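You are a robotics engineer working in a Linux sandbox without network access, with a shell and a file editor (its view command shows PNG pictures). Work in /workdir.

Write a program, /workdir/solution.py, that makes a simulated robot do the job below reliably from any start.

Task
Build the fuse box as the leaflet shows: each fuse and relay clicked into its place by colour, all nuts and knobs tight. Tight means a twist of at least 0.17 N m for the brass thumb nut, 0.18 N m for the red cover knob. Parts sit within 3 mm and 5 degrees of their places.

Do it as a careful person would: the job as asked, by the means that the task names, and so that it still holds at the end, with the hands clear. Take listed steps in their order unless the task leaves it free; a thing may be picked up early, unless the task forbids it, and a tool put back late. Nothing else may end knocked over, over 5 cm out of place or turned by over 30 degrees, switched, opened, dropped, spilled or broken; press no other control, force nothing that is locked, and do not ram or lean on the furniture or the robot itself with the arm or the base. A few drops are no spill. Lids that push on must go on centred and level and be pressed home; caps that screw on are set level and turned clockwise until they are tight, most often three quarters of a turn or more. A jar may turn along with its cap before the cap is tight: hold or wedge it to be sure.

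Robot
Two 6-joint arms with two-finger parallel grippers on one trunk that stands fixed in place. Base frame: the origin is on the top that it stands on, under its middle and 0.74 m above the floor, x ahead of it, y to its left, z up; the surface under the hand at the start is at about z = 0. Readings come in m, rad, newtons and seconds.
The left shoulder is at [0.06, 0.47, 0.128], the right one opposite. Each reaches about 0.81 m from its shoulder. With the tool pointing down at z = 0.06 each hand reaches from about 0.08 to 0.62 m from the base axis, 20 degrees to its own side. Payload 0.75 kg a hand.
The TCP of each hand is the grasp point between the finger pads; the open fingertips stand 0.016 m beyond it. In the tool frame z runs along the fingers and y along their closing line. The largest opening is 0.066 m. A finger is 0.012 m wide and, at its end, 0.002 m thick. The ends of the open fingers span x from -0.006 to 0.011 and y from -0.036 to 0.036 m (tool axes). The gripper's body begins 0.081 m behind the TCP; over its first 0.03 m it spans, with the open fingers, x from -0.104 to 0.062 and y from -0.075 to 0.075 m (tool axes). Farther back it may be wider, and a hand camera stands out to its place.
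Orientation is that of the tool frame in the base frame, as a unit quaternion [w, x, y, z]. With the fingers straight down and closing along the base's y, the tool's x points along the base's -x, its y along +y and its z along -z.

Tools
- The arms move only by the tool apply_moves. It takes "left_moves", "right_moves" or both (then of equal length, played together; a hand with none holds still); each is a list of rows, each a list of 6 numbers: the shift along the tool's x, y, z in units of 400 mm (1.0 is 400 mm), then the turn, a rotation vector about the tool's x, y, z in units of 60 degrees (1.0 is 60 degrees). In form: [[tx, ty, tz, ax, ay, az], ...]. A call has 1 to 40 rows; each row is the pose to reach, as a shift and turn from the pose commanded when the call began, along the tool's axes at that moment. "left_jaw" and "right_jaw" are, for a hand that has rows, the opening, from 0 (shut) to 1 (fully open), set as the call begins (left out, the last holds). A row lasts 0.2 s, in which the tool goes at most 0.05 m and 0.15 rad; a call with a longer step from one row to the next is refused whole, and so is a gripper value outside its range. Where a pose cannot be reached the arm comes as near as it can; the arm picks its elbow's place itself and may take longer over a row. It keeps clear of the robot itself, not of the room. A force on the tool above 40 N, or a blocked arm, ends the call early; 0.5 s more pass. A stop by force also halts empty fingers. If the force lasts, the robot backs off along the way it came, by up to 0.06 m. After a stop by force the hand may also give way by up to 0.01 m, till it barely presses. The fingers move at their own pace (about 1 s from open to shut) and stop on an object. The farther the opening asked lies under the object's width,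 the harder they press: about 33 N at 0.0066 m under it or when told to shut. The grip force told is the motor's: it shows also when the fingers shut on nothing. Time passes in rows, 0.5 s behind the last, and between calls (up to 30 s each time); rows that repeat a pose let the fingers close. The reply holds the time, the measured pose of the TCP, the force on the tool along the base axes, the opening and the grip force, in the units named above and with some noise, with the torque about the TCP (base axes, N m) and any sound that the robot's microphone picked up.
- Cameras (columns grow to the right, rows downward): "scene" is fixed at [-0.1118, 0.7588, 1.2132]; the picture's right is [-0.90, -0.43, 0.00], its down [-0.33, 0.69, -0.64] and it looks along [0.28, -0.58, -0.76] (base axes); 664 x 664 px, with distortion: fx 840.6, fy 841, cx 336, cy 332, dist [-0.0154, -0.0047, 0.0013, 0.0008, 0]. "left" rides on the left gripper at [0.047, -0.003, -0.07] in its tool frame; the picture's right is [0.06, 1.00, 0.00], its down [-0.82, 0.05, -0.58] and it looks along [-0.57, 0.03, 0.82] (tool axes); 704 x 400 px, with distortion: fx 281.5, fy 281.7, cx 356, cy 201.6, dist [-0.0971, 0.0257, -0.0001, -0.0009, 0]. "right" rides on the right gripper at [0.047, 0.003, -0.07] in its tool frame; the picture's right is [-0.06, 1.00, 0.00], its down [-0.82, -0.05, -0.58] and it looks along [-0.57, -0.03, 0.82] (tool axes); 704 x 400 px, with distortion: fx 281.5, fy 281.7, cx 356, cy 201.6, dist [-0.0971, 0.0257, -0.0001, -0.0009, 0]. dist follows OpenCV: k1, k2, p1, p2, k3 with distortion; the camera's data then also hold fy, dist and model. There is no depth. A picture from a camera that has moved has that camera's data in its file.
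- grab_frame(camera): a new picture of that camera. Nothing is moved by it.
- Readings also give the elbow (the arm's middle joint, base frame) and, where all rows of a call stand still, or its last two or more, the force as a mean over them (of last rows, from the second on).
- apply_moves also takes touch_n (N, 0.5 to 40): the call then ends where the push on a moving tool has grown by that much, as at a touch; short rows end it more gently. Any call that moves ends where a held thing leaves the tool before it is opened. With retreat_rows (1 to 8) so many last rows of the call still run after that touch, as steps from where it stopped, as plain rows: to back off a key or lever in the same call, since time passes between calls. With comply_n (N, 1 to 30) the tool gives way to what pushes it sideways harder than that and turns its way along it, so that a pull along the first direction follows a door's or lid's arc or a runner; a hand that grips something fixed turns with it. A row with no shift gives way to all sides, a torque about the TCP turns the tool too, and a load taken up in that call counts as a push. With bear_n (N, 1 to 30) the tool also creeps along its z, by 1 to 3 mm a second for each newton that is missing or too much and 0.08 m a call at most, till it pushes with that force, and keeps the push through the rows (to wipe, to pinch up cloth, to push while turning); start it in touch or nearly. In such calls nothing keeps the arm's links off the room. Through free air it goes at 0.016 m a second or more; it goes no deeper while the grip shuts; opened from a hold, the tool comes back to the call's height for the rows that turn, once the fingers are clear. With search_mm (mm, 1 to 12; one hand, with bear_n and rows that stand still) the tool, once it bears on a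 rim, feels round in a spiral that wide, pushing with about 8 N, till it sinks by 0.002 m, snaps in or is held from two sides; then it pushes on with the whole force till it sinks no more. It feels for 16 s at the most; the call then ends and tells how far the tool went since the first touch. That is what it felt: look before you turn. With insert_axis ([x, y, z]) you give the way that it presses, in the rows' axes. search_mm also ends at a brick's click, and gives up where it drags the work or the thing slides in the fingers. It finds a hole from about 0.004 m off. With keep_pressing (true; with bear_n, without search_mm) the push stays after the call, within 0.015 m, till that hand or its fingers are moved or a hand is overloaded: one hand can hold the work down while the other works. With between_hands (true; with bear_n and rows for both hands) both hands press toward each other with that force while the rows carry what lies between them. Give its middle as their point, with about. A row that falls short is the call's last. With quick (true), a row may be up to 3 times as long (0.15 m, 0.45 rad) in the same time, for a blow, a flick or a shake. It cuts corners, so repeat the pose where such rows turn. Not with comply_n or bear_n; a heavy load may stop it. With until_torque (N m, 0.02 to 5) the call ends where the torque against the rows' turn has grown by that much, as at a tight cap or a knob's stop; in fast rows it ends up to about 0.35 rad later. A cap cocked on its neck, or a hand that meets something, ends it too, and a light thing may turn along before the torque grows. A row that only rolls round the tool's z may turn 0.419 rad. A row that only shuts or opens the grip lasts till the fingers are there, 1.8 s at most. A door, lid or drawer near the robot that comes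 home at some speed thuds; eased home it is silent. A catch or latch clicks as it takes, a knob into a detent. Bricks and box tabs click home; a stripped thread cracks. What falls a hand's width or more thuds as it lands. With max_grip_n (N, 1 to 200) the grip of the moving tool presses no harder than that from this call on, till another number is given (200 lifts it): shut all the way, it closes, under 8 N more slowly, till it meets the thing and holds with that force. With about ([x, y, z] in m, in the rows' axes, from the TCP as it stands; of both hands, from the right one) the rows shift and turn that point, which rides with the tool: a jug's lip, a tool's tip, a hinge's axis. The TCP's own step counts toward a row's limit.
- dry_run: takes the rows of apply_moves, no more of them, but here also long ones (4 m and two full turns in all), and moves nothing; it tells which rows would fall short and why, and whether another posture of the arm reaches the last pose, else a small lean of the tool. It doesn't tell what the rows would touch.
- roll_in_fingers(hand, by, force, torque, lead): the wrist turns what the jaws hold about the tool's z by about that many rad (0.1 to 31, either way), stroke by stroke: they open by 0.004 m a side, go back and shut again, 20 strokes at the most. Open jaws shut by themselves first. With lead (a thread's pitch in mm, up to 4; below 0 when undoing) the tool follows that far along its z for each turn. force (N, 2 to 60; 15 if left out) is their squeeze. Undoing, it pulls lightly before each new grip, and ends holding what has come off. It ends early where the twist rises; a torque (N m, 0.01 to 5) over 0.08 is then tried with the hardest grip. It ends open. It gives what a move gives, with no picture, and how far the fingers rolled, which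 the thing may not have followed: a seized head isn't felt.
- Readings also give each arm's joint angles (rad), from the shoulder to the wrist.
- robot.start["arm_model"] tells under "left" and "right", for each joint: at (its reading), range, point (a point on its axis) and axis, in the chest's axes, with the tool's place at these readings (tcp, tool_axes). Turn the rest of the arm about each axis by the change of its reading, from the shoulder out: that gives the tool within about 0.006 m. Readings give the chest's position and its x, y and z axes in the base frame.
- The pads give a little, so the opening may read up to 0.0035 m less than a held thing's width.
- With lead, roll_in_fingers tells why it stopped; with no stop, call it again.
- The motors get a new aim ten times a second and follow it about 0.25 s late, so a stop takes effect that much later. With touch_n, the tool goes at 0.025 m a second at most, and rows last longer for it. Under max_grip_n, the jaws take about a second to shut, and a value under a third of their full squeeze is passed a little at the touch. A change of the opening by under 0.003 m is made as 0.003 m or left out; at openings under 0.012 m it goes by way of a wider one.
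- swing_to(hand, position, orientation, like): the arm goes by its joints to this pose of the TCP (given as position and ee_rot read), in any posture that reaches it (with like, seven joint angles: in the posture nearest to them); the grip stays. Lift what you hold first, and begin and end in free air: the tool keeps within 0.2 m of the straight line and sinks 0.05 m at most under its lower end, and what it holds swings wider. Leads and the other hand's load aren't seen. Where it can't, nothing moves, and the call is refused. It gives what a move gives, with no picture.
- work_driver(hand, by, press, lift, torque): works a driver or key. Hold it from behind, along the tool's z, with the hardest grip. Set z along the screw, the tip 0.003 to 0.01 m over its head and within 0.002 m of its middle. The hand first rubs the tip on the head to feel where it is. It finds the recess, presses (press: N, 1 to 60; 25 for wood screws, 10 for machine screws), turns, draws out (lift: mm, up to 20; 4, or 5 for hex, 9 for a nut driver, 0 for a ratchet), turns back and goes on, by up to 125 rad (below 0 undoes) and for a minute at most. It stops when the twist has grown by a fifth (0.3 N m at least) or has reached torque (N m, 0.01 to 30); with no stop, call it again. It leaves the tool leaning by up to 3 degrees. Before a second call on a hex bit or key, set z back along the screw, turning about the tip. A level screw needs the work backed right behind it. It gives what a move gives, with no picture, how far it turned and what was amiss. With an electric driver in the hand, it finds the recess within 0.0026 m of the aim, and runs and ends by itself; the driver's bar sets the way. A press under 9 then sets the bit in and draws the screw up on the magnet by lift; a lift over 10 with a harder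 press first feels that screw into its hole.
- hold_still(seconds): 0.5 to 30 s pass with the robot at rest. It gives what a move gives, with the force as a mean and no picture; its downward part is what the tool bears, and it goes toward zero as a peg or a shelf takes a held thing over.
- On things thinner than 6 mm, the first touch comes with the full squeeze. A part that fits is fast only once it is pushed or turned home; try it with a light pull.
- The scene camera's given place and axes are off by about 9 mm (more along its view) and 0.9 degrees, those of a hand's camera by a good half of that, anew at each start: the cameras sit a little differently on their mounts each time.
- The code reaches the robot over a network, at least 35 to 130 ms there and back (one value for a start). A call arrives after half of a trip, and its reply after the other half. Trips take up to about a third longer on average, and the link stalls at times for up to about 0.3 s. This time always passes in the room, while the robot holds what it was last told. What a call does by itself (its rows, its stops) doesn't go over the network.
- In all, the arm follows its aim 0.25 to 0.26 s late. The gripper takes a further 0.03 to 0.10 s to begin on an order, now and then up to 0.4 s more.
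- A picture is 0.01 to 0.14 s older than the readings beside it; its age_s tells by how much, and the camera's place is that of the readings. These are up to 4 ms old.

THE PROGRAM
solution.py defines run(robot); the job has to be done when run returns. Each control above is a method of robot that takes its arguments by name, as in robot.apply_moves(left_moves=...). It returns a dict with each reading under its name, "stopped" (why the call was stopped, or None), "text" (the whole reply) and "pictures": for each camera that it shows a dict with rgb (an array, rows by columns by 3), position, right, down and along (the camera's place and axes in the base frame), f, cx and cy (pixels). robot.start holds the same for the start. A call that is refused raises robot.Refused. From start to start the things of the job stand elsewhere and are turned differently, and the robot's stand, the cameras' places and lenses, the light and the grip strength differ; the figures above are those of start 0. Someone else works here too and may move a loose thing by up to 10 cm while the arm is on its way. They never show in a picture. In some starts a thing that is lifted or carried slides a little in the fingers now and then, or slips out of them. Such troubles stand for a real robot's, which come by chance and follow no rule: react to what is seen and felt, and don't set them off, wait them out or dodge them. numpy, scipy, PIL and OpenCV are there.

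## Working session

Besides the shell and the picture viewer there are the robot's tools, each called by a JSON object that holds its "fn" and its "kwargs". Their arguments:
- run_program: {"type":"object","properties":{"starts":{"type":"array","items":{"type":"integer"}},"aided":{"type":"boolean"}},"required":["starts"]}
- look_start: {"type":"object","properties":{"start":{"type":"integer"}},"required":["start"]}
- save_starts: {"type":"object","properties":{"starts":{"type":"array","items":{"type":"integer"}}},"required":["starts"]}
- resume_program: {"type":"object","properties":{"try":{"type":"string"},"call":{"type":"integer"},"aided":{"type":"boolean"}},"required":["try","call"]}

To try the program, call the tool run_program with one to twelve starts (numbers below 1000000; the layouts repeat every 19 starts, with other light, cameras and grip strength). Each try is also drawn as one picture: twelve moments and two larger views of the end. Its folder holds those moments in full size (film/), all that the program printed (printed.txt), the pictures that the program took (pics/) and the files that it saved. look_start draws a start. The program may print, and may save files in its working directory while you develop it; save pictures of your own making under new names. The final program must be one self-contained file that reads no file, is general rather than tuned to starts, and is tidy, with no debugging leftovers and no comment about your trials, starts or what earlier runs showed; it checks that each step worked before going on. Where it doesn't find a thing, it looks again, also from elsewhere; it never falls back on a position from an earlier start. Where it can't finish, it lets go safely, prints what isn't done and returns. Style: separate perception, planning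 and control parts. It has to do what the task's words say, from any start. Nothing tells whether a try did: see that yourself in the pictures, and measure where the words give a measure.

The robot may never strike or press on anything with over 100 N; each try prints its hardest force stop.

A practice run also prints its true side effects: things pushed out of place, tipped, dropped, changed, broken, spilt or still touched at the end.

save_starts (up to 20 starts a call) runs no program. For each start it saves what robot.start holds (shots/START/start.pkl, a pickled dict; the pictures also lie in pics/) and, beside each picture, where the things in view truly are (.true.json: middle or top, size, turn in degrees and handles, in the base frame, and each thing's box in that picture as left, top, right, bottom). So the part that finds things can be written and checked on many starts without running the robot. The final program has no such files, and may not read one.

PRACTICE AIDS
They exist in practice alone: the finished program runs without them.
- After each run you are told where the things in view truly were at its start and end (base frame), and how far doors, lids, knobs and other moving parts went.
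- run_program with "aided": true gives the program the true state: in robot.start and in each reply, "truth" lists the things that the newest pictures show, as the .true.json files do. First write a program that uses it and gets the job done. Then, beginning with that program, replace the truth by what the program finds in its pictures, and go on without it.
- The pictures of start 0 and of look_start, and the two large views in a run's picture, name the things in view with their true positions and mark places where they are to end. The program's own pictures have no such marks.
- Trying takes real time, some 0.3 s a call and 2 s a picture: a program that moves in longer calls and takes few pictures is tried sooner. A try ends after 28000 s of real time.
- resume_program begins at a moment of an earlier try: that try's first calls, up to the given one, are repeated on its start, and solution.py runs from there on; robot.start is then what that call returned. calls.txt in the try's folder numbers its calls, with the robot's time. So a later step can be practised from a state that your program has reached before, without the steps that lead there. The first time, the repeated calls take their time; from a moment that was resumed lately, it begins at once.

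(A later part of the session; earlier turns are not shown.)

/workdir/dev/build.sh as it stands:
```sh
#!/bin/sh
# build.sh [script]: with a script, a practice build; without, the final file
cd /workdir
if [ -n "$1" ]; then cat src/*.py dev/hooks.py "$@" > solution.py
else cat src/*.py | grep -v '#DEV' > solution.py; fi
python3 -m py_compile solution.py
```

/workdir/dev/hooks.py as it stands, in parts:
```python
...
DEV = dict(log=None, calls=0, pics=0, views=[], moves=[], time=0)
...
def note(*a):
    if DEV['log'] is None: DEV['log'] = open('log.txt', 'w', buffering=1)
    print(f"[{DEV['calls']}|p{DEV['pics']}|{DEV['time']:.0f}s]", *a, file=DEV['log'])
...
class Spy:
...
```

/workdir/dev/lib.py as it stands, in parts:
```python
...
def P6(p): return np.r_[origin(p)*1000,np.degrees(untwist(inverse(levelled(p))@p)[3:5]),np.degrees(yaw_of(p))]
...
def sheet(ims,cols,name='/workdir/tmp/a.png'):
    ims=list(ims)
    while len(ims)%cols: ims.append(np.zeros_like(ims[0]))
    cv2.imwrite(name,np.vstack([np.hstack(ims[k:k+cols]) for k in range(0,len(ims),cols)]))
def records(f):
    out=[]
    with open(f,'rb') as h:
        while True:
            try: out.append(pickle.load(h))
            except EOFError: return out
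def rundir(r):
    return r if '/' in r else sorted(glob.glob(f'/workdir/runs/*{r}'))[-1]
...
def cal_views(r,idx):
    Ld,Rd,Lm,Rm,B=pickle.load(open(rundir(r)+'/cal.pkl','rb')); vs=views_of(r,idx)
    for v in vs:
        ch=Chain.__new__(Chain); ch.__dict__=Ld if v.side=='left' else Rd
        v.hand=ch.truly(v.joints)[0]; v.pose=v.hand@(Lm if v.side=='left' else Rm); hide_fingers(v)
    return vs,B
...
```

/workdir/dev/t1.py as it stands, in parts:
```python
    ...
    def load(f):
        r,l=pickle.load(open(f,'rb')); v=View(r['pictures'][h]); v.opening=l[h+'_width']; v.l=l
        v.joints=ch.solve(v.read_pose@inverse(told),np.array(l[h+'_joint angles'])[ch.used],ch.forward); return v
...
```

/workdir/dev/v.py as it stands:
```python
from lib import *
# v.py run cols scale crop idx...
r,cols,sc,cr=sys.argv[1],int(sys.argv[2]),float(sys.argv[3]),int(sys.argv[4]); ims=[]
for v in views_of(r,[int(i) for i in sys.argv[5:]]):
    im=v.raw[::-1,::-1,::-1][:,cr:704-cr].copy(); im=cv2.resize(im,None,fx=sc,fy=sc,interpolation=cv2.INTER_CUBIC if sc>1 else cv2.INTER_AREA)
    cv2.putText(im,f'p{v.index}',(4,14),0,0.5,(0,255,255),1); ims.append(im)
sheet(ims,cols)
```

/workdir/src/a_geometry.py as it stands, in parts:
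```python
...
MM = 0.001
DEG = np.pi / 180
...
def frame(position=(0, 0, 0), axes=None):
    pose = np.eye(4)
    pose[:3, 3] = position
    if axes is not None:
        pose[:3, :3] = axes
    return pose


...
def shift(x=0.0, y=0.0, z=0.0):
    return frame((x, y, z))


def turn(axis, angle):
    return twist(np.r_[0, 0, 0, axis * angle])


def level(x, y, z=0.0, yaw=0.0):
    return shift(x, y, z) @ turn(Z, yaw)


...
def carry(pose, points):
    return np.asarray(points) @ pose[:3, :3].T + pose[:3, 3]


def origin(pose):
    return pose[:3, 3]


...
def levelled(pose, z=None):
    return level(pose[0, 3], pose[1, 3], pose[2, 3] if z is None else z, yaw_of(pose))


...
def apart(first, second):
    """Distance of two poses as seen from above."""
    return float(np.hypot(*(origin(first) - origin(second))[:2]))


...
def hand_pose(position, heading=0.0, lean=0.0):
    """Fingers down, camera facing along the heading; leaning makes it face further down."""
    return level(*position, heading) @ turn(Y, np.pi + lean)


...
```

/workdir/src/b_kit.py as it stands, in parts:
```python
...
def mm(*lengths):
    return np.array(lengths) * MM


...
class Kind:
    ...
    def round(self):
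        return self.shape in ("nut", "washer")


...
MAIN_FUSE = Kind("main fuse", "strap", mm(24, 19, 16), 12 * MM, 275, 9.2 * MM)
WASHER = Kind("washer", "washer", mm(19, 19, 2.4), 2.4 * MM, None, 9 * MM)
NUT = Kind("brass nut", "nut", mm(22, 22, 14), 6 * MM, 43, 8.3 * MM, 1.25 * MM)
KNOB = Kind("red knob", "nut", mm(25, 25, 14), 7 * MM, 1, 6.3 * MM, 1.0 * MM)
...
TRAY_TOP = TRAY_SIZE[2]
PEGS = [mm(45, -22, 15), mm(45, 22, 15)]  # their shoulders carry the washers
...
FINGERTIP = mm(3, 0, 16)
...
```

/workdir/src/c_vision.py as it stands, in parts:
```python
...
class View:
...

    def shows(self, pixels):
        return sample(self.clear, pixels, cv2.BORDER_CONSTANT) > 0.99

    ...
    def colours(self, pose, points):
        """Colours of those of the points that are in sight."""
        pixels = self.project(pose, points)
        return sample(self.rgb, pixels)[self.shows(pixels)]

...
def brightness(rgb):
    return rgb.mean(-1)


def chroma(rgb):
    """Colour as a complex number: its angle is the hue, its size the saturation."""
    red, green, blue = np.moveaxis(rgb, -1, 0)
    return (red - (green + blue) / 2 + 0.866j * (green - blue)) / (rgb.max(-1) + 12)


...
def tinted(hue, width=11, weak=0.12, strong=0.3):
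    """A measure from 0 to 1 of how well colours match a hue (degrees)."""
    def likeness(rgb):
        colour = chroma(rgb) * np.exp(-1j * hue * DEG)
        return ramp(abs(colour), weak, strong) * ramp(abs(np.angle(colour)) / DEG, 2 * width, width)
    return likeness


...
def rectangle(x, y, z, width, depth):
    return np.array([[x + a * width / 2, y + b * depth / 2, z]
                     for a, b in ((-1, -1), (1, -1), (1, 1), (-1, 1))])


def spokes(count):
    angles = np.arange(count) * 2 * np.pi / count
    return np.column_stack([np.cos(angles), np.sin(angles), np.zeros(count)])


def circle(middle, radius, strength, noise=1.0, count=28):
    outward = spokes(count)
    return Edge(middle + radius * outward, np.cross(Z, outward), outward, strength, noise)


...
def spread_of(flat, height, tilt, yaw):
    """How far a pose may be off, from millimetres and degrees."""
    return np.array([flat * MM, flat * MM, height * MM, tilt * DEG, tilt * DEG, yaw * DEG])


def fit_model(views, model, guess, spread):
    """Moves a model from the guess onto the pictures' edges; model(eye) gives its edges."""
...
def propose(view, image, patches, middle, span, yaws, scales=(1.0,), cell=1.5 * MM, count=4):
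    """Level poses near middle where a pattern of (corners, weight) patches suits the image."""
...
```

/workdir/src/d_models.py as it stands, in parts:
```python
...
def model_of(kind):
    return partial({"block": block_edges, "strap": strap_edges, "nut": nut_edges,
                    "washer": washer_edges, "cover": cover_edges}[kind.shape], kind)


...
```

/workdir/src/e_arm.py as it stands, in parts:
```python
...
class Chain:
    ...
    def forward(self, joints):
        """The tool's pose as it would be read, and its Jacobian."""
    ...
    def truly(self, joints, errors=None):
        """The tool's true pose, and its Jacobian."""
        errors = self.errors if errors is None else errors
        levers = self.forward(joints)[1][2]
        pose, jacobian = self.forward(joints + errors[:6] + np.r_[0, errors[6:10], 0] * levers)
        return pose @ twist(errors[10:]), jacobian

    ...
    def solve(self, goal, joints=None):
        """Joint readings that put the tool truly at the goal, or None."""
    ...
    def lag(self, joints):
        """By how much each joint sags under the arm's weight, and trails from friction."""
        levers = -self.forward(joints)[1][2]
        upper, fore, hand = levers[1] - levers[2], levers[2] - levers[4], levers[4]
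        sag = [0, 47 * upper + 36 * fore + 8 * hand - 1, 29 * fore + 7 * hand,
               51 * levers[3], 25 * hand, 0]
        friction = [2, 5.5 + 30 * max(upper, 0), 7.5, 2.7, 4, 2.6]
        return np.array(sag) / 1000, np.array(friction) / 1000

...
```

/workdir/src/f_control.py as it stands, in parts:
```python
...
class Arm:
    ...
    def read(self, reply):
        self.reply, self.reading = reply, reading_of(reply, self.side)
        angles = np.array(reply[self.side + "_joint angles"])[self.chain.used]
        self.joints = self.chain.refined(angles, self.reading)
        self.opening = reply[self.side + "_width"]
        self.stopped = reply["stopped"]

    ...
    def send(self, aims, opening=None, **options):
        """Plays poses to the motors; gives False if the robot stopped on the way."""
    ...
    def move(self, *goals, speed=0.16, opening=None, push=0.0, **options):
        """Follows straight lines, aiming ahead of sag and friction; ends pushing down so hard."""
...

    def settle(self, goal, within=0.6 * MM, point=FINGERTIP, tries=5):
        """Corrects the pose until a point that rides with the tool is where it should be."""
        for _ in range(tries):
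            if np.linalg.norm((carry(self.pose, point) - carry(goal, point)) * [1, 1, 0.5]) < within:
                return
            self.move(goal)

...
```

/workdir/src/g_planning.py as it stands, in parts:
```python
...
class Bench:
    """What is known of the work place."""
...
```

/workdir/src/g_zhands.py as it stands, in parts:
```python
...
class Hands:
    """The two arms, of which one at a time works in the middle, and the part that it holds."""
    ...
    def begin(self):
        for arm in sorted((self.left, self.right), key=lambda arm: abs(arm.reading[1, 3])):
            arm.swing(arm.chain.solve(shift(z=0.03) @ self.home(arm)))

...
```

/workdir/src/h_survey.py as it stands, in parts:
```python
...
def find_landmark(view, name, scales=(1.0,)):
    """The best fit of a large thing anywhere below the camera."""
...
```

View /workdir/tmp/a.png

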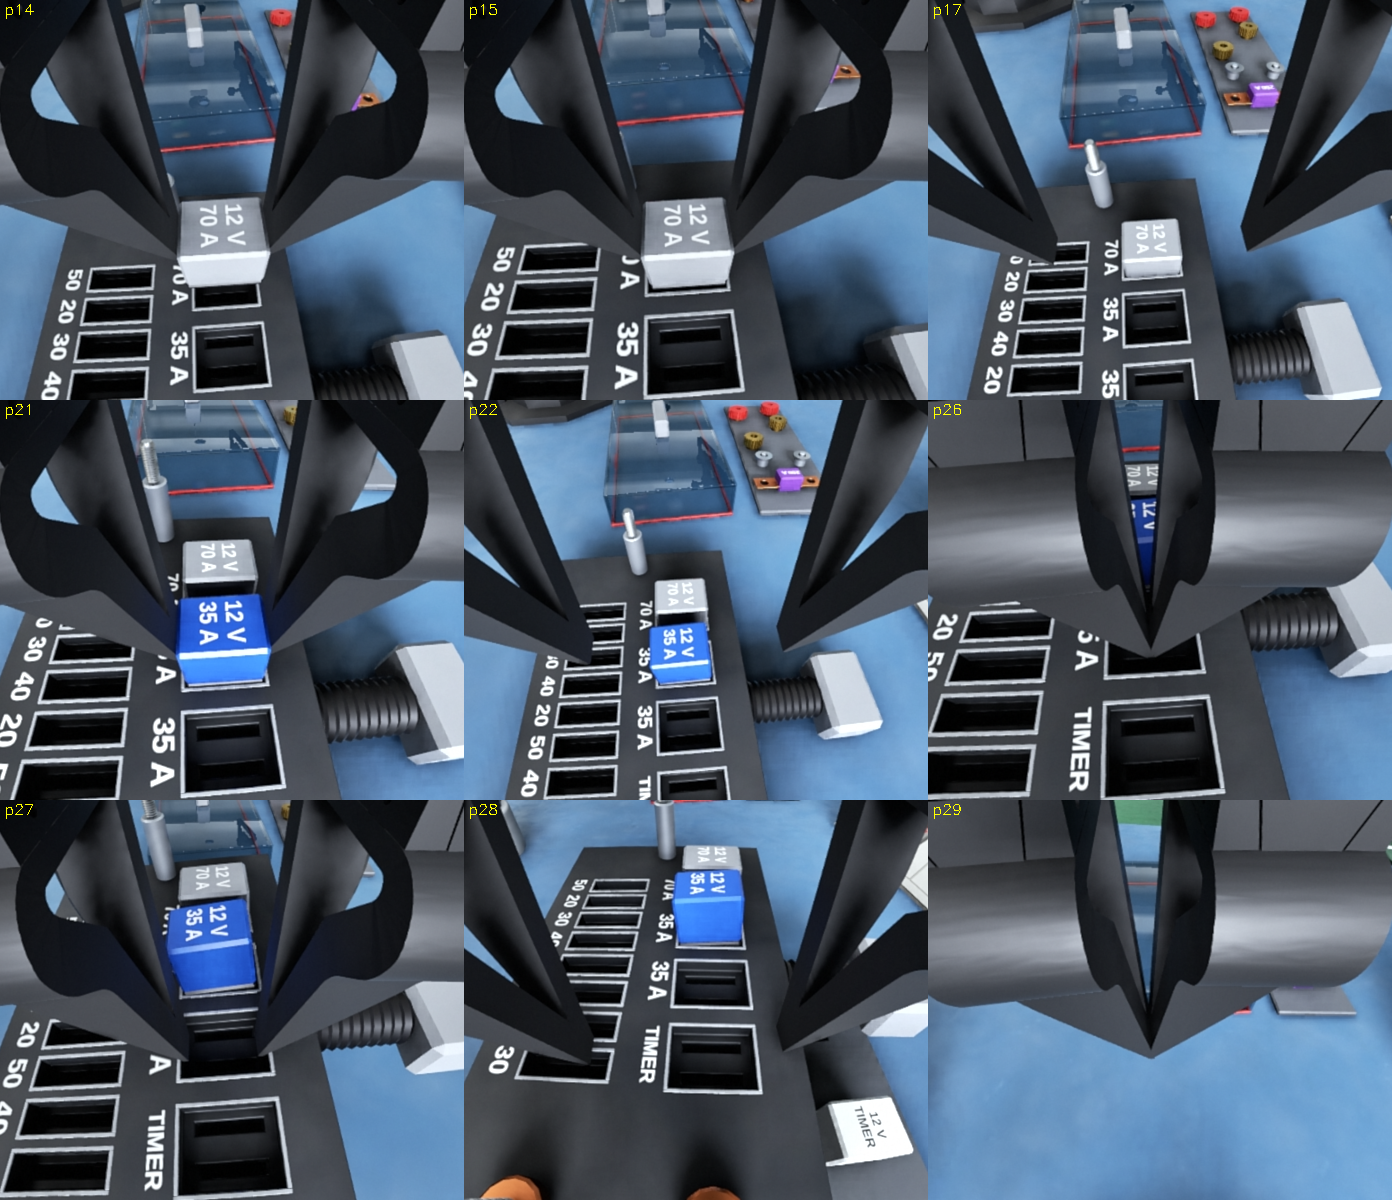

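```bash
cd /workdir
cd dev; python3 - <<'E'
from lib import *
for r in ('007_start7','007_start2'):
  M=records(rundir(r)+'/moves.pkl')
  for m in M:
    if m['call']<94 and not m['push'] and (abs(m['goal']-m['start']).max()<0.012 or m['call'] in(35,65,89,86)): print(m['call'],'want',(m['goal']-m['start'])*1000,'did',(m['got']-m['start'])*1000,'miss',m['miss'][:3]*1000)
E
```

```text
35 want [ -2.24  26.01  11.42   3.42 -27.33  -2.86] did [ -0.52  25.87  13.74   4.07 -25.44  -0.99] miss [-1.32 -0.49 -0.59]
36 want [-1.72  0.14 -2.32 -0.65 -1.89 -1.87] did [-0.85  0.31 -9.56 -0.99 -0.69 -0.27] miss [0.25 1.62 2.02]
37 want [-0.87 -0.17  7.24  0.34 -1.2  -1.6 ] did [ 0.14 -0.56 12.48 -0.1  -8.06  0.08] miss [-0.39  0.21 -1.34]
38 want [-1.01  0.39 -5.24  0.44  6.87 -1.68] did [-0.11 -0.22 -0.36 -0.04  1.45 -0.04] miss [-0.4   0.02 -1.12]
39 want [-0.9   0.61 -4.87  0.48  5.42 -1.64] did [-0.6   0.35 -7.22  1.8   8.46 -1.6 ] miss [-0.38  0.17  0.83]
40 want [-0.3   0.25  2.35 -1.32 -3.04 -0.05] did [ 0.05 -0.29 -2.35 -5.23  1.21 -0.73] miss [0.69 0.13 1.67]
42 want [ -0.37   5.13   8.11  -1.14 -10.04   1.01] did [ 0.53  0.29  4.51 -1.56 -6.41  0.34] miss [-0.15  0.66  3.59]
51 want [0. 0. 0. 0. 0. 0.] did [-0.38 -0.6   0.46  0.29 -0.89 -0.17] miss [0.17 0.04 0.18]
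65 want [ -0.37  32.59  13.24  -0.17 -37.19   0.4 ] did [ -0.32  25.89  25.47  -1.53 -40.23   0.19] miss [-0.78 -2.35 -0.19]
67 want [-0.36  1.04  2.94 -1.96 -5.95  0.46] did [-0.1  -0.02  8.89 -2.73 -4.68  0.26] miss [-0.74 -1.71 -1.16]
68 want [-0.27  1.07 -5.95  0.76 -1.28  0.19] did [ 0.03 -0.19 -5.6  -0.05 -0.44  0.01] miss [-0.07 -0.18  0.52]
70 want [  0.39   8.78   5.19  -0.64 -11.3    1.31] did [  0.6    3.61   6.66  -1.78 -13.    -0.62] miss [0.21 0.19 2.13]
71 want [ -0.21  10.79   6.31   1.12 -11.69   2.  ] did [ -1.37   1.04   7.64   1.42 -11.67   0.44] miss [0.59 0.05 4.43]
84 want [ 1.82  2.31 -1.68  2.04  0.33  3.92] did [ 2.08  2.61 -3.56  0.56 -0.08  0.68] miss [0.67 0.4  0.35]
86 want [  0.   -39.83 -29.78   0.05  69.53  -0.1 ] did [  3.35 -35.04 -33.37  -1.55  70.     4.56] miss [ 0.13  1.2  -0.62]
89 want [ -3.66   3.76  58.6   -1.05 -60.1   -8.11] did [ -2.42   1.94  62.5   -1.86 -61.54  -8.88] miss [-0.72 -0.54 -0.25]
90 want [-1.24  1.83 -3.9   0.81  1.44  0.77] did [-0.15  0.06 -2.47 -2.27  0.61  2.03] miss [-0.01 -0.19  0.41]
35 want [  4.51  28.3   17.87  -4.91 -36.16  -0.19] did [  2.77  25.26  21.58  -4.99 -33.88   0.5 ] miss [ 0.44 -1.6   0.28]
36 want [ 1.74  3.04 -3.72  0.08 -2.28 -0.7 ] did [ 0.04  4.55 -8.52 -0.01 -0.14 -8.16] miss [0.94 0.84 0.69]
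37 want [ 1.7  -1.5   4.81  0.09 -2.15  7.46] did [-0.01 -0.51  2.92 -0.2  -4.61  5.3 ] miss [0.98 0.85 0.1 ]
38 want [ 1.71 -0.99  1.89  0.28  2.46  2.16] did [0.11 0.05 6.56 0.29 3.62 0.01] miss [ 0.3  -1.89 -1.74]
39 want [ 1.59 -1.05 -4.67 -0.01 -1.16  2.15] did [ 0.08 -0.88 -7.97 -0.6  -0.81  1.31] miss [0.94 0.79 0.85]
40 want [ 1.51 -0.16  3.3   0.59 -0.35  0.84] did [-0.14  0.08  5.05  1.41  0.37 -0.26] miss [ 0.4  -0.82 -0.59]
42 want [ 1.06  5.14  5.55  1.38 -9.64 -1.75] did [  1.22   0.58   6.48  -0.49 -12.85  -2.87] miss [0.4  0.58 1.73]
43 want [ -0.16  11.63   6.22   1.79 -11.01   1.32] did [-1.52  3.04  4.04  1.85 -8.38 -3.27] miss [0.73 0.66 4.31]
51 want [0. 0. 0. 0. 0. 0.] did [ 0.58 -0.69  0.97 -1.52 -0.39 -0.6 ] miss [-0.01 -0.19  0.04]
65 want [  5.19  25.5   24.47  -2.73 -47.63   2.43] did [  6.24  26.17  20.05  -5.33 -47.29   2.08] miss [0.37 1.31 0.94]
66 want [-1.05 -0.66  4.42  2.6  -0.34  0.34] did [ 0.09 -0.86  7.25  0.27 -5.07  2.96] miss [-0.03  0.03 -0.69]
86 want [ 11.49  32.77  17.66 -10.26 -51.18  21.1 ] did [ 10.11  33.83  17.72  -9.09 -52.84  22.27] miss [ 0.36  0.15 -0.41]
89 want [  0.78  10.08   4.65  -1.99 -12.79   2.11] did [  0.09  10.87   3.2   -3.27 -10.62   3.89] miss [ 0.47 -0.11  0.08]
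```

```bash
cd /workdir; cat > exp/e3.py <<'E'
def run(robot):
    robot = Spy(robot); bench = Bench(); H = Hands(robot, bench); H.begin(); a = H.right
    seed = int(abs(robot.start['right_position'][1]) * 1e4); rng = np.random.default_rng(seed); out = []
    g = hand_pose((0.25, -0.15, 0.14), 1.57)
    for j in (0, 3, 4, 2):
        for n in (1, 8):
            a.move(g)
            for k in range(22):
                sag, fr = a.chain.lag(a.joints); c = a.joints - sag; u = np.zeros(6); u[j] = (-1) ** k * rng.uniform(0, fr[j] * (2 if n == 1 else 1) + (0.012 if n == 1 else 0.005))
                p0, q0 = origin(a.reading).copy(), a.joints
                a.send([a.chain.forward(q)[0] for q in [c + u] * n + [c]])
                J = a.chain.forward(q0)[1][:3, j]
                out.append((j, n, u[j], (origin(a.reading) - p0) @ J / (J @ J), np.linalg.norm(J), *(a.joints - q0), *(origin(a.reading) - p0)))
    np.save('out.npy', out)
E
dev/build.sh exp/e3.py
```

```text
(no output)
```

{"fn": "run_program", "kwargs": {"starts": [7,2], "aided": true}}

```text
start 7: the program ran to its end; ended at 325 s after 186 calls; force stops 0; side effects: none; picture: runs/008_start7/film.png
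truly, at the start (base frame, m): fuse box body middle [0.27, -0.063, 0.039], turned -90.0 degrees; main fuse middle [0.375, 0.171, 0.014], turned -87.0 degrees; flat washer middle [0.358, 0.215, 0.016], turned -90.0 degrees; flat washer middle [0.402, 0.215, 0.016], turned -90.0 degrees; clear cover middle [0.245, 0.252, 0.026], turned -86.0 degrees; red blade fuse middle [0.225, -0.392, 0.022], turned -90.0 degrees; yellow blade fuse middle [0.225, -0.252, 0.022], turned -90.0 degrees; green blade fuse middle [0.225, -0.448, 0.022], turned -90.0 degrees; orange blade fuse middle [0.225, -0.308, 0.022], turned -90.0 degrees; yellow blade fuse middle [0.225, -0.336, 0.022], turned -90.0 degrees; red blade fuse middle [0.225, -0.28, 0.022], turned -90.0 degrees; orange blade fuse middle [0.225, -0.42, 0.022], turned -90.0 degrees; green blade fuse middle [0.225, -0.364, 0.022], turned -90.0 degrees; grey power relay middle [0.295, -0.379, 0.024], turned -90.0 degrees; blue power relay middle [0.295, -0.263, 0.024], turned -90.0 degrees; blue power relay middle [0.295, -0.437, 0.024], turned -90.0 degrees
truly, at the end (base frame, m): fuse box body middle [0.27, -0.063, 0.039], turned -90.0 degrees; main fuse middle [0.375, 0.171, 0.014], turned -87.0 degrees; flat washer middle [0.358, 0.215, 0.016], turned -90.0 degrees; flat washer middle [0.402, 0.215, 0.016], turned -90.0 degrees; clear cover middle [0.245, 0.252, 0.026], turned -86.0 degrees; red blade fuse middle [0.225, -0.392, 0.022], turned -90.0 degrees; yellow blade fuse middle [0.225, -0.252, 0.022], turned -90.0 degrees; green blade fuse middle [0.225, -0.448, 0.022], turned -90.0 degrees; orange blade fuse middle [0.225, -0.308, 0.022], turned -90.0 degrees; yellow blade fuse middle [0.225, -0.336, 0.022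], turned -90.0 degrees; red blade fuse middle [0.225, -0.28, 0.022], turned -90.0 degrees; orange blade fuse middle [0.225, -0.42, 0.022], turned -90.0 degrees; green blade fuse middle [0.225, -0.364, 0.022], turned -90.0 degrees; grey power relay middle [0.295, -0.379, 0.024], turned -90.0 degrees; blue power relay middle [0.295, -0.263, 0.024], turned -90.0 degrees; blue power relay middle [0.295, -0.437, 0.024], turned -90.0 degrees

start 2: the program ran to its end; ended at 319 s after 186 calls; force stops 0; side effects: none; picture: runs/008_start2/film.png
truly, at the start (base frame, m): fuse box body middle [0.182, -0.123, 0.039], turned -77.0 degrees; main fuse middle [0.384, 0.112, 0.014], turned -80.0 degrees; flat washer middle [0.356, 0.153, 0.012], turned -78.0 degrees; flat washer middle [0.404, 0.184, 0.007], turned -92.0 degrees; clear cover middle [0.127, 0.221, 0.026], turned -73.0 degrees; red blade fuse middle [0.225, -0.442, 0.022], turned -90.0 degrees; yellow blade fuse middle [0.225, -0.302, 0.022], turned -90.0 degrees; green blade fuse middle [0.225, -0.498, 0.022], turned -90.0 degrees; orange blade fuse middle [0.225, -0.358, 0.022], turned -90.0 degrees; yellow blade fuse middle [0.225, -0.386, 0.022], turned -90.0 degrees; red blade fuse middle [0.225, -0.33, 0.022], turned -90.0 degrees; orange blade fuse middle [0.225, -0.47, 0.022], turned -90.0 degrees; green blade fuse middle [0.225, -0.414, 0.022], turned -90.0 degrees; grey power relay middle [0.295, -0.429, 0.024], turned -90.0 degrees; blue power relay middle [0.295, -0.313, 0.024], turned -90.0 degrees; blue power relay middle [0.295, -0.487, 0.024], turned -90.0 degrees
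truly, at the end (base frame, m): fuse box body middle [0.182, -0.123, 0.039], turned -77.0 degrees; main fuse middle [0.384, 0.112, 0.014], turned -80.0 degrees; flat washer middle [0.356, 0.153, 0.012], turned -78.0 degrees; flat washer middle [0.404, 0.184, 0.007], turned -92.0 degrees; clear cover middle [0.127, 0.221, 0.026], turned -73.0 degrees; red blade fuse middle [0.225, -0.442, 0.022], turned -90.0 degrees; yellow blade fuse middle [0.225, -0.302, 0.022], turned -90.0 degrees; green blade fuse middle [0.225, -0.498, 0.022], turned -90.0 degrees; orange blade fuse middle [0.225, -0.358, 0.022], turned -90.0 degrees; yellow blade fuse middle [0.225, -0.386, 0.022], turned -90.0 degrees; red blade fuse middle [0.225, -0.33, 0.022], turned -90.0 degrees; orange blade fuse middle [0.225, -0.47, 0.022], turned -90.0 degrees; green blade fuse middle [0.225, -0.414, 0.022], turned -90.0 degrees; grey power relay middle [0.295, -0.429, 0.024], turned -90.0 degrees; blue power relay middle [0.295, -0.313, 0.024], turned -90.0 degrees; blue power relay middle [0.295, -0.487, 0.024], turned -90.0 degrees
```

```bash
cd /workdir/dev; cat >> lib.py <<'E'
def scatter(sets,title='',size=(340,280),lim=None):
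    im=np.full((size[1],size[0],3),255,np.uint8); A=np.vstack([np.c_[x,y] for x,y in sets]); lo,hi=(A.min(0),A.max(0)) if lim is None else map(np.array,lim)
    f=lambda x,y:(int(15+(x-lo[0])/(hi[0]-lo[0]+1e-9)*(size[0]-30)),int(size[1]-15-(y-lo[1])/(hi[1]-lo[1]+1e-9)*(size[1]-45)))
    cv2.line(im,f(lo[0],0),f(hi[0],0),(180,)*3); cv2.line(im,f(0,lo[1]),f(0,hi[1]),(180,)*3); cv2.rectangle(im,f(*lo),f(*hi),(0,0,0))
    for k,(x,y) in enumerate(sets):
        for a,b in zip(x,y): cv2.circle(im,f(a,b),2,[(255,0,0),(0,0,255),(0,160,0),(0,0,0)][k%4],-1)
    cv2.putText(im,f'{title} x{lo[0]:.1f}..{hi[0]:.1f} y{lo[1]:.1f}..{hi[1]:.1f}',(3,15),0,.42,(0,0,0)); return im
E
python3 - <<'E'
from lib import *
D=[np.load(rundir(r)+'/out.npy') for r in('008_start7','008_start2')]; ims=[]
for n in(1,8):
  for j in(0,3,4,2):
    S=[d[(d[:,0]==j)&(d[:,1]==n)] for d in D]; ims.append(scatter([(s[:,2]*1000,s[:,3]*1000) for s in S],f'j{j+1} n{n} L{S[0][0,4]:.2f}')); print(j+1,n,np.vstack(S)[:,5:].std(0)*1000)
sheet(ims,4)
E
```

```text
1 1 [3.08 0.23 0.35 0.87 1.63 2.16 0.96 0.64 0.13]
4 1 [0.36 0.34 0.36 2.92 1.82 0.95 0.52 0.41 0.14]
5 1 [0.28 0.3  0.57 0.8  3.27 0.82 0.4  0.63 0.18]
3 1 [0.8  0.33 4.74 1.02 2.08 1.29 0.75 1.12 1.43]
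1 8 [1.94 0.37 0.67 0.57 1.32 1.87 0.58 0.4  0.2 ]
4 8 [0.52 0.37 0.53 1.78 1.37 1.32 0.34 0.21 0.12]
5 8 [0.35 0.35 0.71 0.8  2.52 0.57 0.27 0.45 0.15]
3 8 [0.65 0.36 4.14 0.85 1.84 1.16 0.7  0.98 1.19]
```

View /workdir/tmp/a.png

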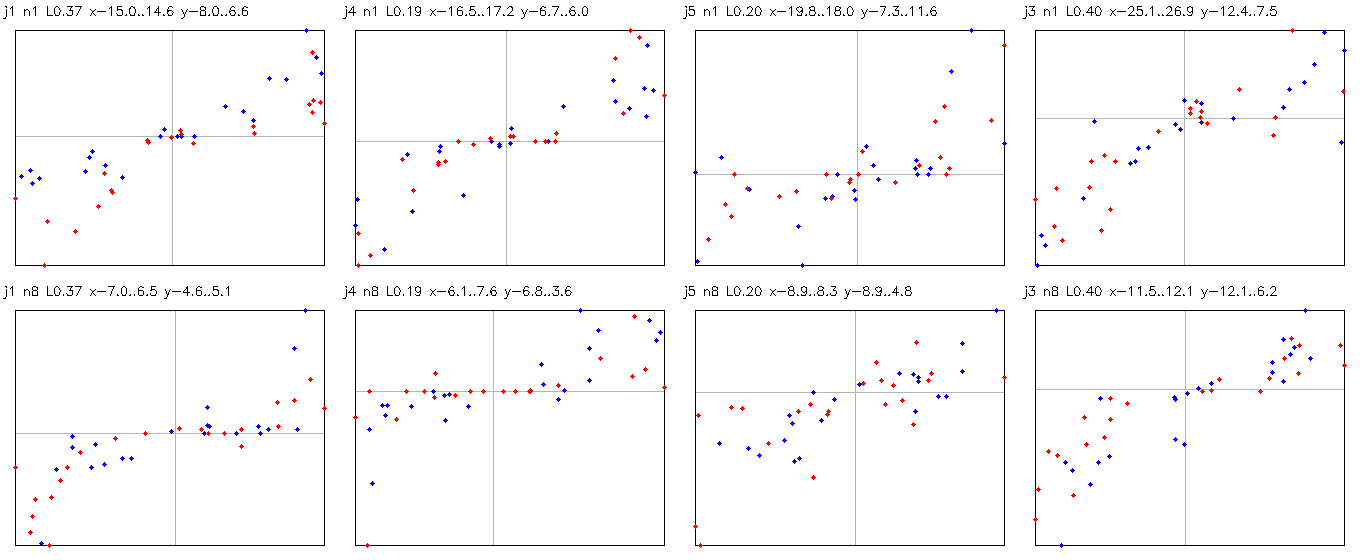

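```bash
cd /workdir; python3 - <<'E'
p='src/e_arm.py'; s=open(p).read()
s=s.replace("friction = [2, 5.5 + 30 * max(upper, 0), 7.5, 2.7, 4, 2.6]","friction = [2.5, 6 + 32 * max(upper, 0), 5.5, 3, 3.5, 2.6]")
open(p,'w').write(s)
p='src/f_control.py'; s=open(p).read()
i=s.index('    def settle(')
s=s[:i]+'''    def nudge(self, change):
        """Turns some joints a little while friction holds the others."""
        sag, friction = self.chain.lag(self.joints)
        rest = self.joints + change - sag
        aims = [rest + friction * np.sign(change)] * 3 + [rest]
        self.send([self.chain.forward(aim)[0] for aim in aims])

    def slopes(self, point):
        """How a point that rides with the tool moves with each joint."""
        pose, jacobian = self.chain.truly(self.joints)
        return jacobian[:3] + np.cross(jacobian[3:].T, pose[:3, :3] @ point).T

    def settle(self, goal, point=FINGERTIP, within=0.35 * MM):
        """Brings a point that rides with the tool exactly to where it is at the goal."""
        used, allowed = [0, 1, 4], np.array([within, 0.8 * MM, within])
        for _ in range(8):
            slopes = self.slopes(point)[:, used]
            wanted = np.linalg.solve(slopes, carry(goal, point) - carry(self.pose, point))
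            change = np.zeros(6)
            change[used] = wanted * (abs(wanted) * np.linalg.norm(slopes, axis=0) > allowed)
            if not change.any():
                break
            self.nudge(change)
        note('    settled', _, (carry(self.pose, point) - carry(goal, point)) * 1000)  #DEV

    def dip(self, goal, point, above, below):
        """Lowers a riding point exactly through its place at the goal, by the shoulder alone."""
        slope = self.slopes(point)[:, 1]
        self.settle(frame(slope / slope[2] * above) @ goal, point)
        sink = carry(goal, point)[2] - below - carry(self.pose, point)[2]
        self.nudge(np.eye(6)[1] * sink / slope[2])

    def open_to(self, opening, **options):
        self.send([self.commanded] * 2, opening, **options)


'''
open(p,'w').write(s)

p='src/d_models.py'; s=open(p).read()
s+='''def coloured_spots(view, kind):
    """Pixels in the middle of the larger patches of a kind's colour."""
    likeness = tinted(kind.hue, 22 if kind is MAIN_FUSE else 9)(view.rgb) * view.clear
    mask = cv2.morphologyEx((likeness > 0.5).astype(np.uint8), cv2.MORPH_OPEN, np.ones((5, 5)))
    _, _, stats, middles = cv2.connectedComponentsWithStats(mask)
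    areas = stats[1:, cv2.CC_STAT_AREA]
    return [middles[1 + index] for index in np.argsort(-areas)[:8] if areas[index] > 100]


def propose_washers(view, middle, span):
    shade = np.log(brightness(view.rgb) + 20)
    steepness = np.hypot(cv2.Sobel(shade, -1, 1, 0), cv2.Sobel(shade, -1, 0, 1))
    patches = [(spokes(24) * (diameter / 2 + weight * 0.7 * MM), weight)
               for diameter in (WASHER.size[0], WASHER.bore) for weight in (1, -1)]
    poses = propose(view, np.minimum(steepness, 0.25), patches, middle + WASHER.height * Z, span,
                    [0.0], cell=0.7 * MM, count=8)
    return [pose @ shift(z=-WASHER.height) for pose in poses]


def washers_at_pegs(tray):
    """Poses of a washer that lies on a peg's shoulder or leans against it."""
    leaning = shift(*mm(12, 0, -3.7)) @ turn(Y, 34 * DEG)
    return [tray @ frame(peg) @ stance for peg in PEGS
            for stance in [shift()] + [turn(Z, angle * DEG) @ leaning for angle in range(0, 360, 20)]]


'''
open(p,'w').write(s)
p='src/c_vision.py'; s=open(p).read()
s=s.replace('''    def shows(self, pixels):''','''    def point_at(self, pixel, height):
        """Where the ray through a pixel meets a level plane."""
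        flat = cv2.undistortPoints(np.reshape((pixel - self.centre) / self.focal, (1, 1, 2)),
                                   np.eye(3), self.distortion).ravel()
        ray = self.pose[:3, :3] @ np.r_[flat, 1]
        return origin(self.pose) + ray * (height - self.pose[2, 3]) / min(ray[2], -1e-3)

    def shows(self, pixels):''')
open(p,'w').write(s)
E
cd dev; cat > t3.py <<'E'
from ba import *
import t1old
ims=[]
for run in ('006_start5','006_start7'):
    vs,B=cal_views(run,range(40,52)); T=levelled(find_landmark(vs[0],'tray').pose,0); print(P6(T)); V=vs[:3]
    for kind in (MAIN_FUSE,NUT,KNOB,WASHER):
        t=time.time()
        if kind is WASHER: G=washers_at_pegs(T)+[g for v in V for g in propose_washers(v,carry(T,TRAY_TOP*Z),.14)]; sp=spread_of(1.5,.5,1.5,1)
        else: G=[level(*v.point_at(px,TRAY_TOP+kind.height*.6)[:2],TRAY_TOP,y*DEG) for v in V for px in coloured_spots(v,kind) for y in (range(0,180,20) if kind is MAIN_FUSE else [0])]; sp=spread_of(2,.5,.5,6)
        F=sorted((fit_model(V,model_of(kind),g,sp) for g in G),key=lambda f:-f.matched*f.share); K=[]
        for f in F:
            if all(apart(f.pose,k.pose)>.015 for k in K): K.append(f)
        print(kind.name,len(G),round(time.time()-t,1))
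        for f in K[:4]: print('  ',P6(f.pose),round(f.matched),round(f.share,2),[round(fit_model([v],model_of(kind),f.pose,sp).share,2) for v in vs[3:]])
E
sed -i '/t1old/d' t3.py; python3 t3.py
```

```text
[386.57 155.87   0.     0.     0.   -90.5 ]
main fuse 45 2.9
   [384.92  75.13   6.07   0.13  -0.05   1.33] 217 0.99 [0.94, 0.91, 0.88, 0.81, 0.98, 0.85, 0.72, 0.0, 0.87]
   [388.28  90.28   6.03  -0.03   0.03  37.8 ] 49 0.22 [0.25, 0.24, 0.23, 0.21, 0.25, 0.21, 0.3, 0.21, 0.46]
   [386.41  59.94   6.02  -0.02  -0.04 128.5 ] 28 0.17 [0.14, 0.14, 0.08, 0.15, 0.15, 0.16, 0.27, 0.0, 0.18]
brass nut 9 0.4
   [408.87  78.8    5.86   0.01  -0.03   0.  ] 71 0.47 [0.41, 0.41, 0.39, 0.32, 0.37, 0.0, 0.0, 0.0, 0.26]
   [406.08 204.78   6.32  -0.04  -0.01  -0.  ] 67 0.41 [0.0, 0.0, 0.24, 0.0, 0.21, 0.24, 0.15, 0.24, 0.8]
   [359.85  73.79   5.99   0.02  -0.04  -0.  ] 50 0.39 [0.4, 0.43, 0.4, 0.39, 0.23, 0.35, 0.17, 0.0, 0.03]
   [553.39 545.2    6.09  -0.     0.     0.  ] 18 0.31 [0.0, 0.0, 0.0, 0.0, 0.0, 0.0, 0.0, 0.0, 0.0]
red knob 5 0.2
   [364.13 235.73   6.11   0.07  -0.    -0.  ] 123 0.91 [0.82, 0.0, 0.0, 0.75, 1.0, 0.83, 0.85, 0.98, 0.93]
   [408.13 264.57   6.03  -0.02  -0.    -0.  ] 93 0.84 [0.0, 0.0, 0.21, 0.0, 0.78, 0.0, 0.89, 0.9, 0.89]
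washer 62 1.4
   [355.89 152.53   6.44   0.11  -0.07  -0.  ] 138 0.96 [0.96, 0.0, 1.0, 1.0, 1.0, 0.83, 1.0, 1.0, 0.74]
   [421.46 127.57   6.32   0.09  -0.4   -0.  ] 137 0.95 [0.91, 0.98, 1.0, 1.0, 1.0, 0.83, 0.0, 1.0, 0.96]
   [408.56 113.34   6.04   0.35   0.12  -0.  ] 75 0.52 [0.53, 0.34, 0.32, 0.27, 0.47, 0.0, 0.0, 0.38, 0.49]
   [359.2   73.83   6.29   0.02   0.    -0.  ] 66 0.54 [0.49, 0.5, 0.47, 0.72, 0.69, 0.5, 0.66, 0.0, 0.58]
[381.82 258.41   0.     0.     0.   -89.87]
main fuse 18 1.2
   [377.55 169.47   6.55   0.04   0.02   2.75] 202 0.98 [0.93, 0.82, 0.88, 0.73, 0.52, 0.77, 0.59, 0.0, 0.55]
brass nut 6 0.3
   [401.51 306.66   6.76   0.05  -0.05  -0.  ] 146 0.9 [0.0, 0.0, 0.79, 0.8, 0.82, 0.78, 0.77, 0.84, 0.5]
   [357.9  255.08   6.74   0.07  -0.02   0.  ] 140 0.89 [0.73, 0.86, 1.0, 0.67, 0.61, 0.91, 0.79, 0.53, 0.47]
red knob 5 0.2
   [352.8  339.57   6.66   0.06   0.01   0.  ] 117 0.8 [0.66, 0.0, 0.0, 0.76, 0.91, 0.69, 0.87, 0.94, 0.72]
   [401.94 355.13   6.56   0.05  -0.01  -0.  ] 87 0.74 [0.0, 0.0, 0.75, 0.0, 0.83, 0.0, 0.8, 0.87, 0.85]
washer 62 1.4
   [361.04 213.85  15.59  -0.07  -0.11 -89.87] 140 0.97 [1.0, 1.0, 1.0, 0.98, 0.94, 1.0, 0.94, 1.0, 1.0]
   [405.14 214.06  15.83  -0.21  -0.18 -89.87] 136 0.94 [0.96, 1.0, 0.94, 1.0, 0.92, 0.0, 0.0, 1.0, 0.77]
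   [381.51 166.48   5.84   0.07   0.02   0.  ] 54 0.56 [0.37, 0.44, 0.4, 0.35, 0.15, 0.29, 0.17, 0.0, 0.11]
   [346.49 165.54   5.98   0.17   0.03  -0.  ] 61 0.42 [0.37, 0.48, 0.0, 0.71, 0.49, 0.28, 0.15, 0.0, 0.42]
```

```bash
cd /workdir/dev; python3 v.py 006_start5 3 1 150 40 41 47; python3 - <<'E'
from ba import *
for run,P in(('006_start5',[(.406,.2048)]),('006_start7',[(.4015,.3067),(.358,.255)])):
  vs,B=cal_views(run,[40,41,42,47,48,50])
  for v in vs:
    for p in P:
        c=v.colours(level(*p,.02),spokes(12)*.0075)
        if len(c): m=np.median(c,0); print(v.index,m,np.degrees(np.angle(chroma(m))).round(),abs(chroma(m)).round(2))
E
```

```text
40 [126.32 123.68 116.5 ] 45.0 0.06
41 [104.23 100.44  90.39] 45.0 0.11
42 [77.   66.42 31.86] 47.0 0.46
47 [129.55 131.56 136.  ] -138.0 0.04
48 [101.26  96.63  97.66] -12.0 0.04
50 [114.95 114.23 114.1 ] 8.0 0.01
40 [156.25 124.66  56.01] 42.0 0.53
40 [151.7  120.35  55.07] 41.0 0.52
41 [157.35 127.48  57.3 ] 43.0 0.53
41 [117.27  89.46  37.14] 40.0 0.55
42 [160.37 132.01  64.39] 43.0 0.5
42 [164.72 135.25  62.37] 44.0 0.52
47 [194.24 165.41  84.57] 45.0 0.48
47 [242.35 240.8  194.31] 58.0 0.19
48 [156.2  124.12  54.64] 42.0 0.53
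48 [144.66 112.83  49.55] 41.0 0.54
50 [227.75 198.09 107.32] 46.0 0.45
50 [254.8  254.47 232.49] 59.0 0.08
```

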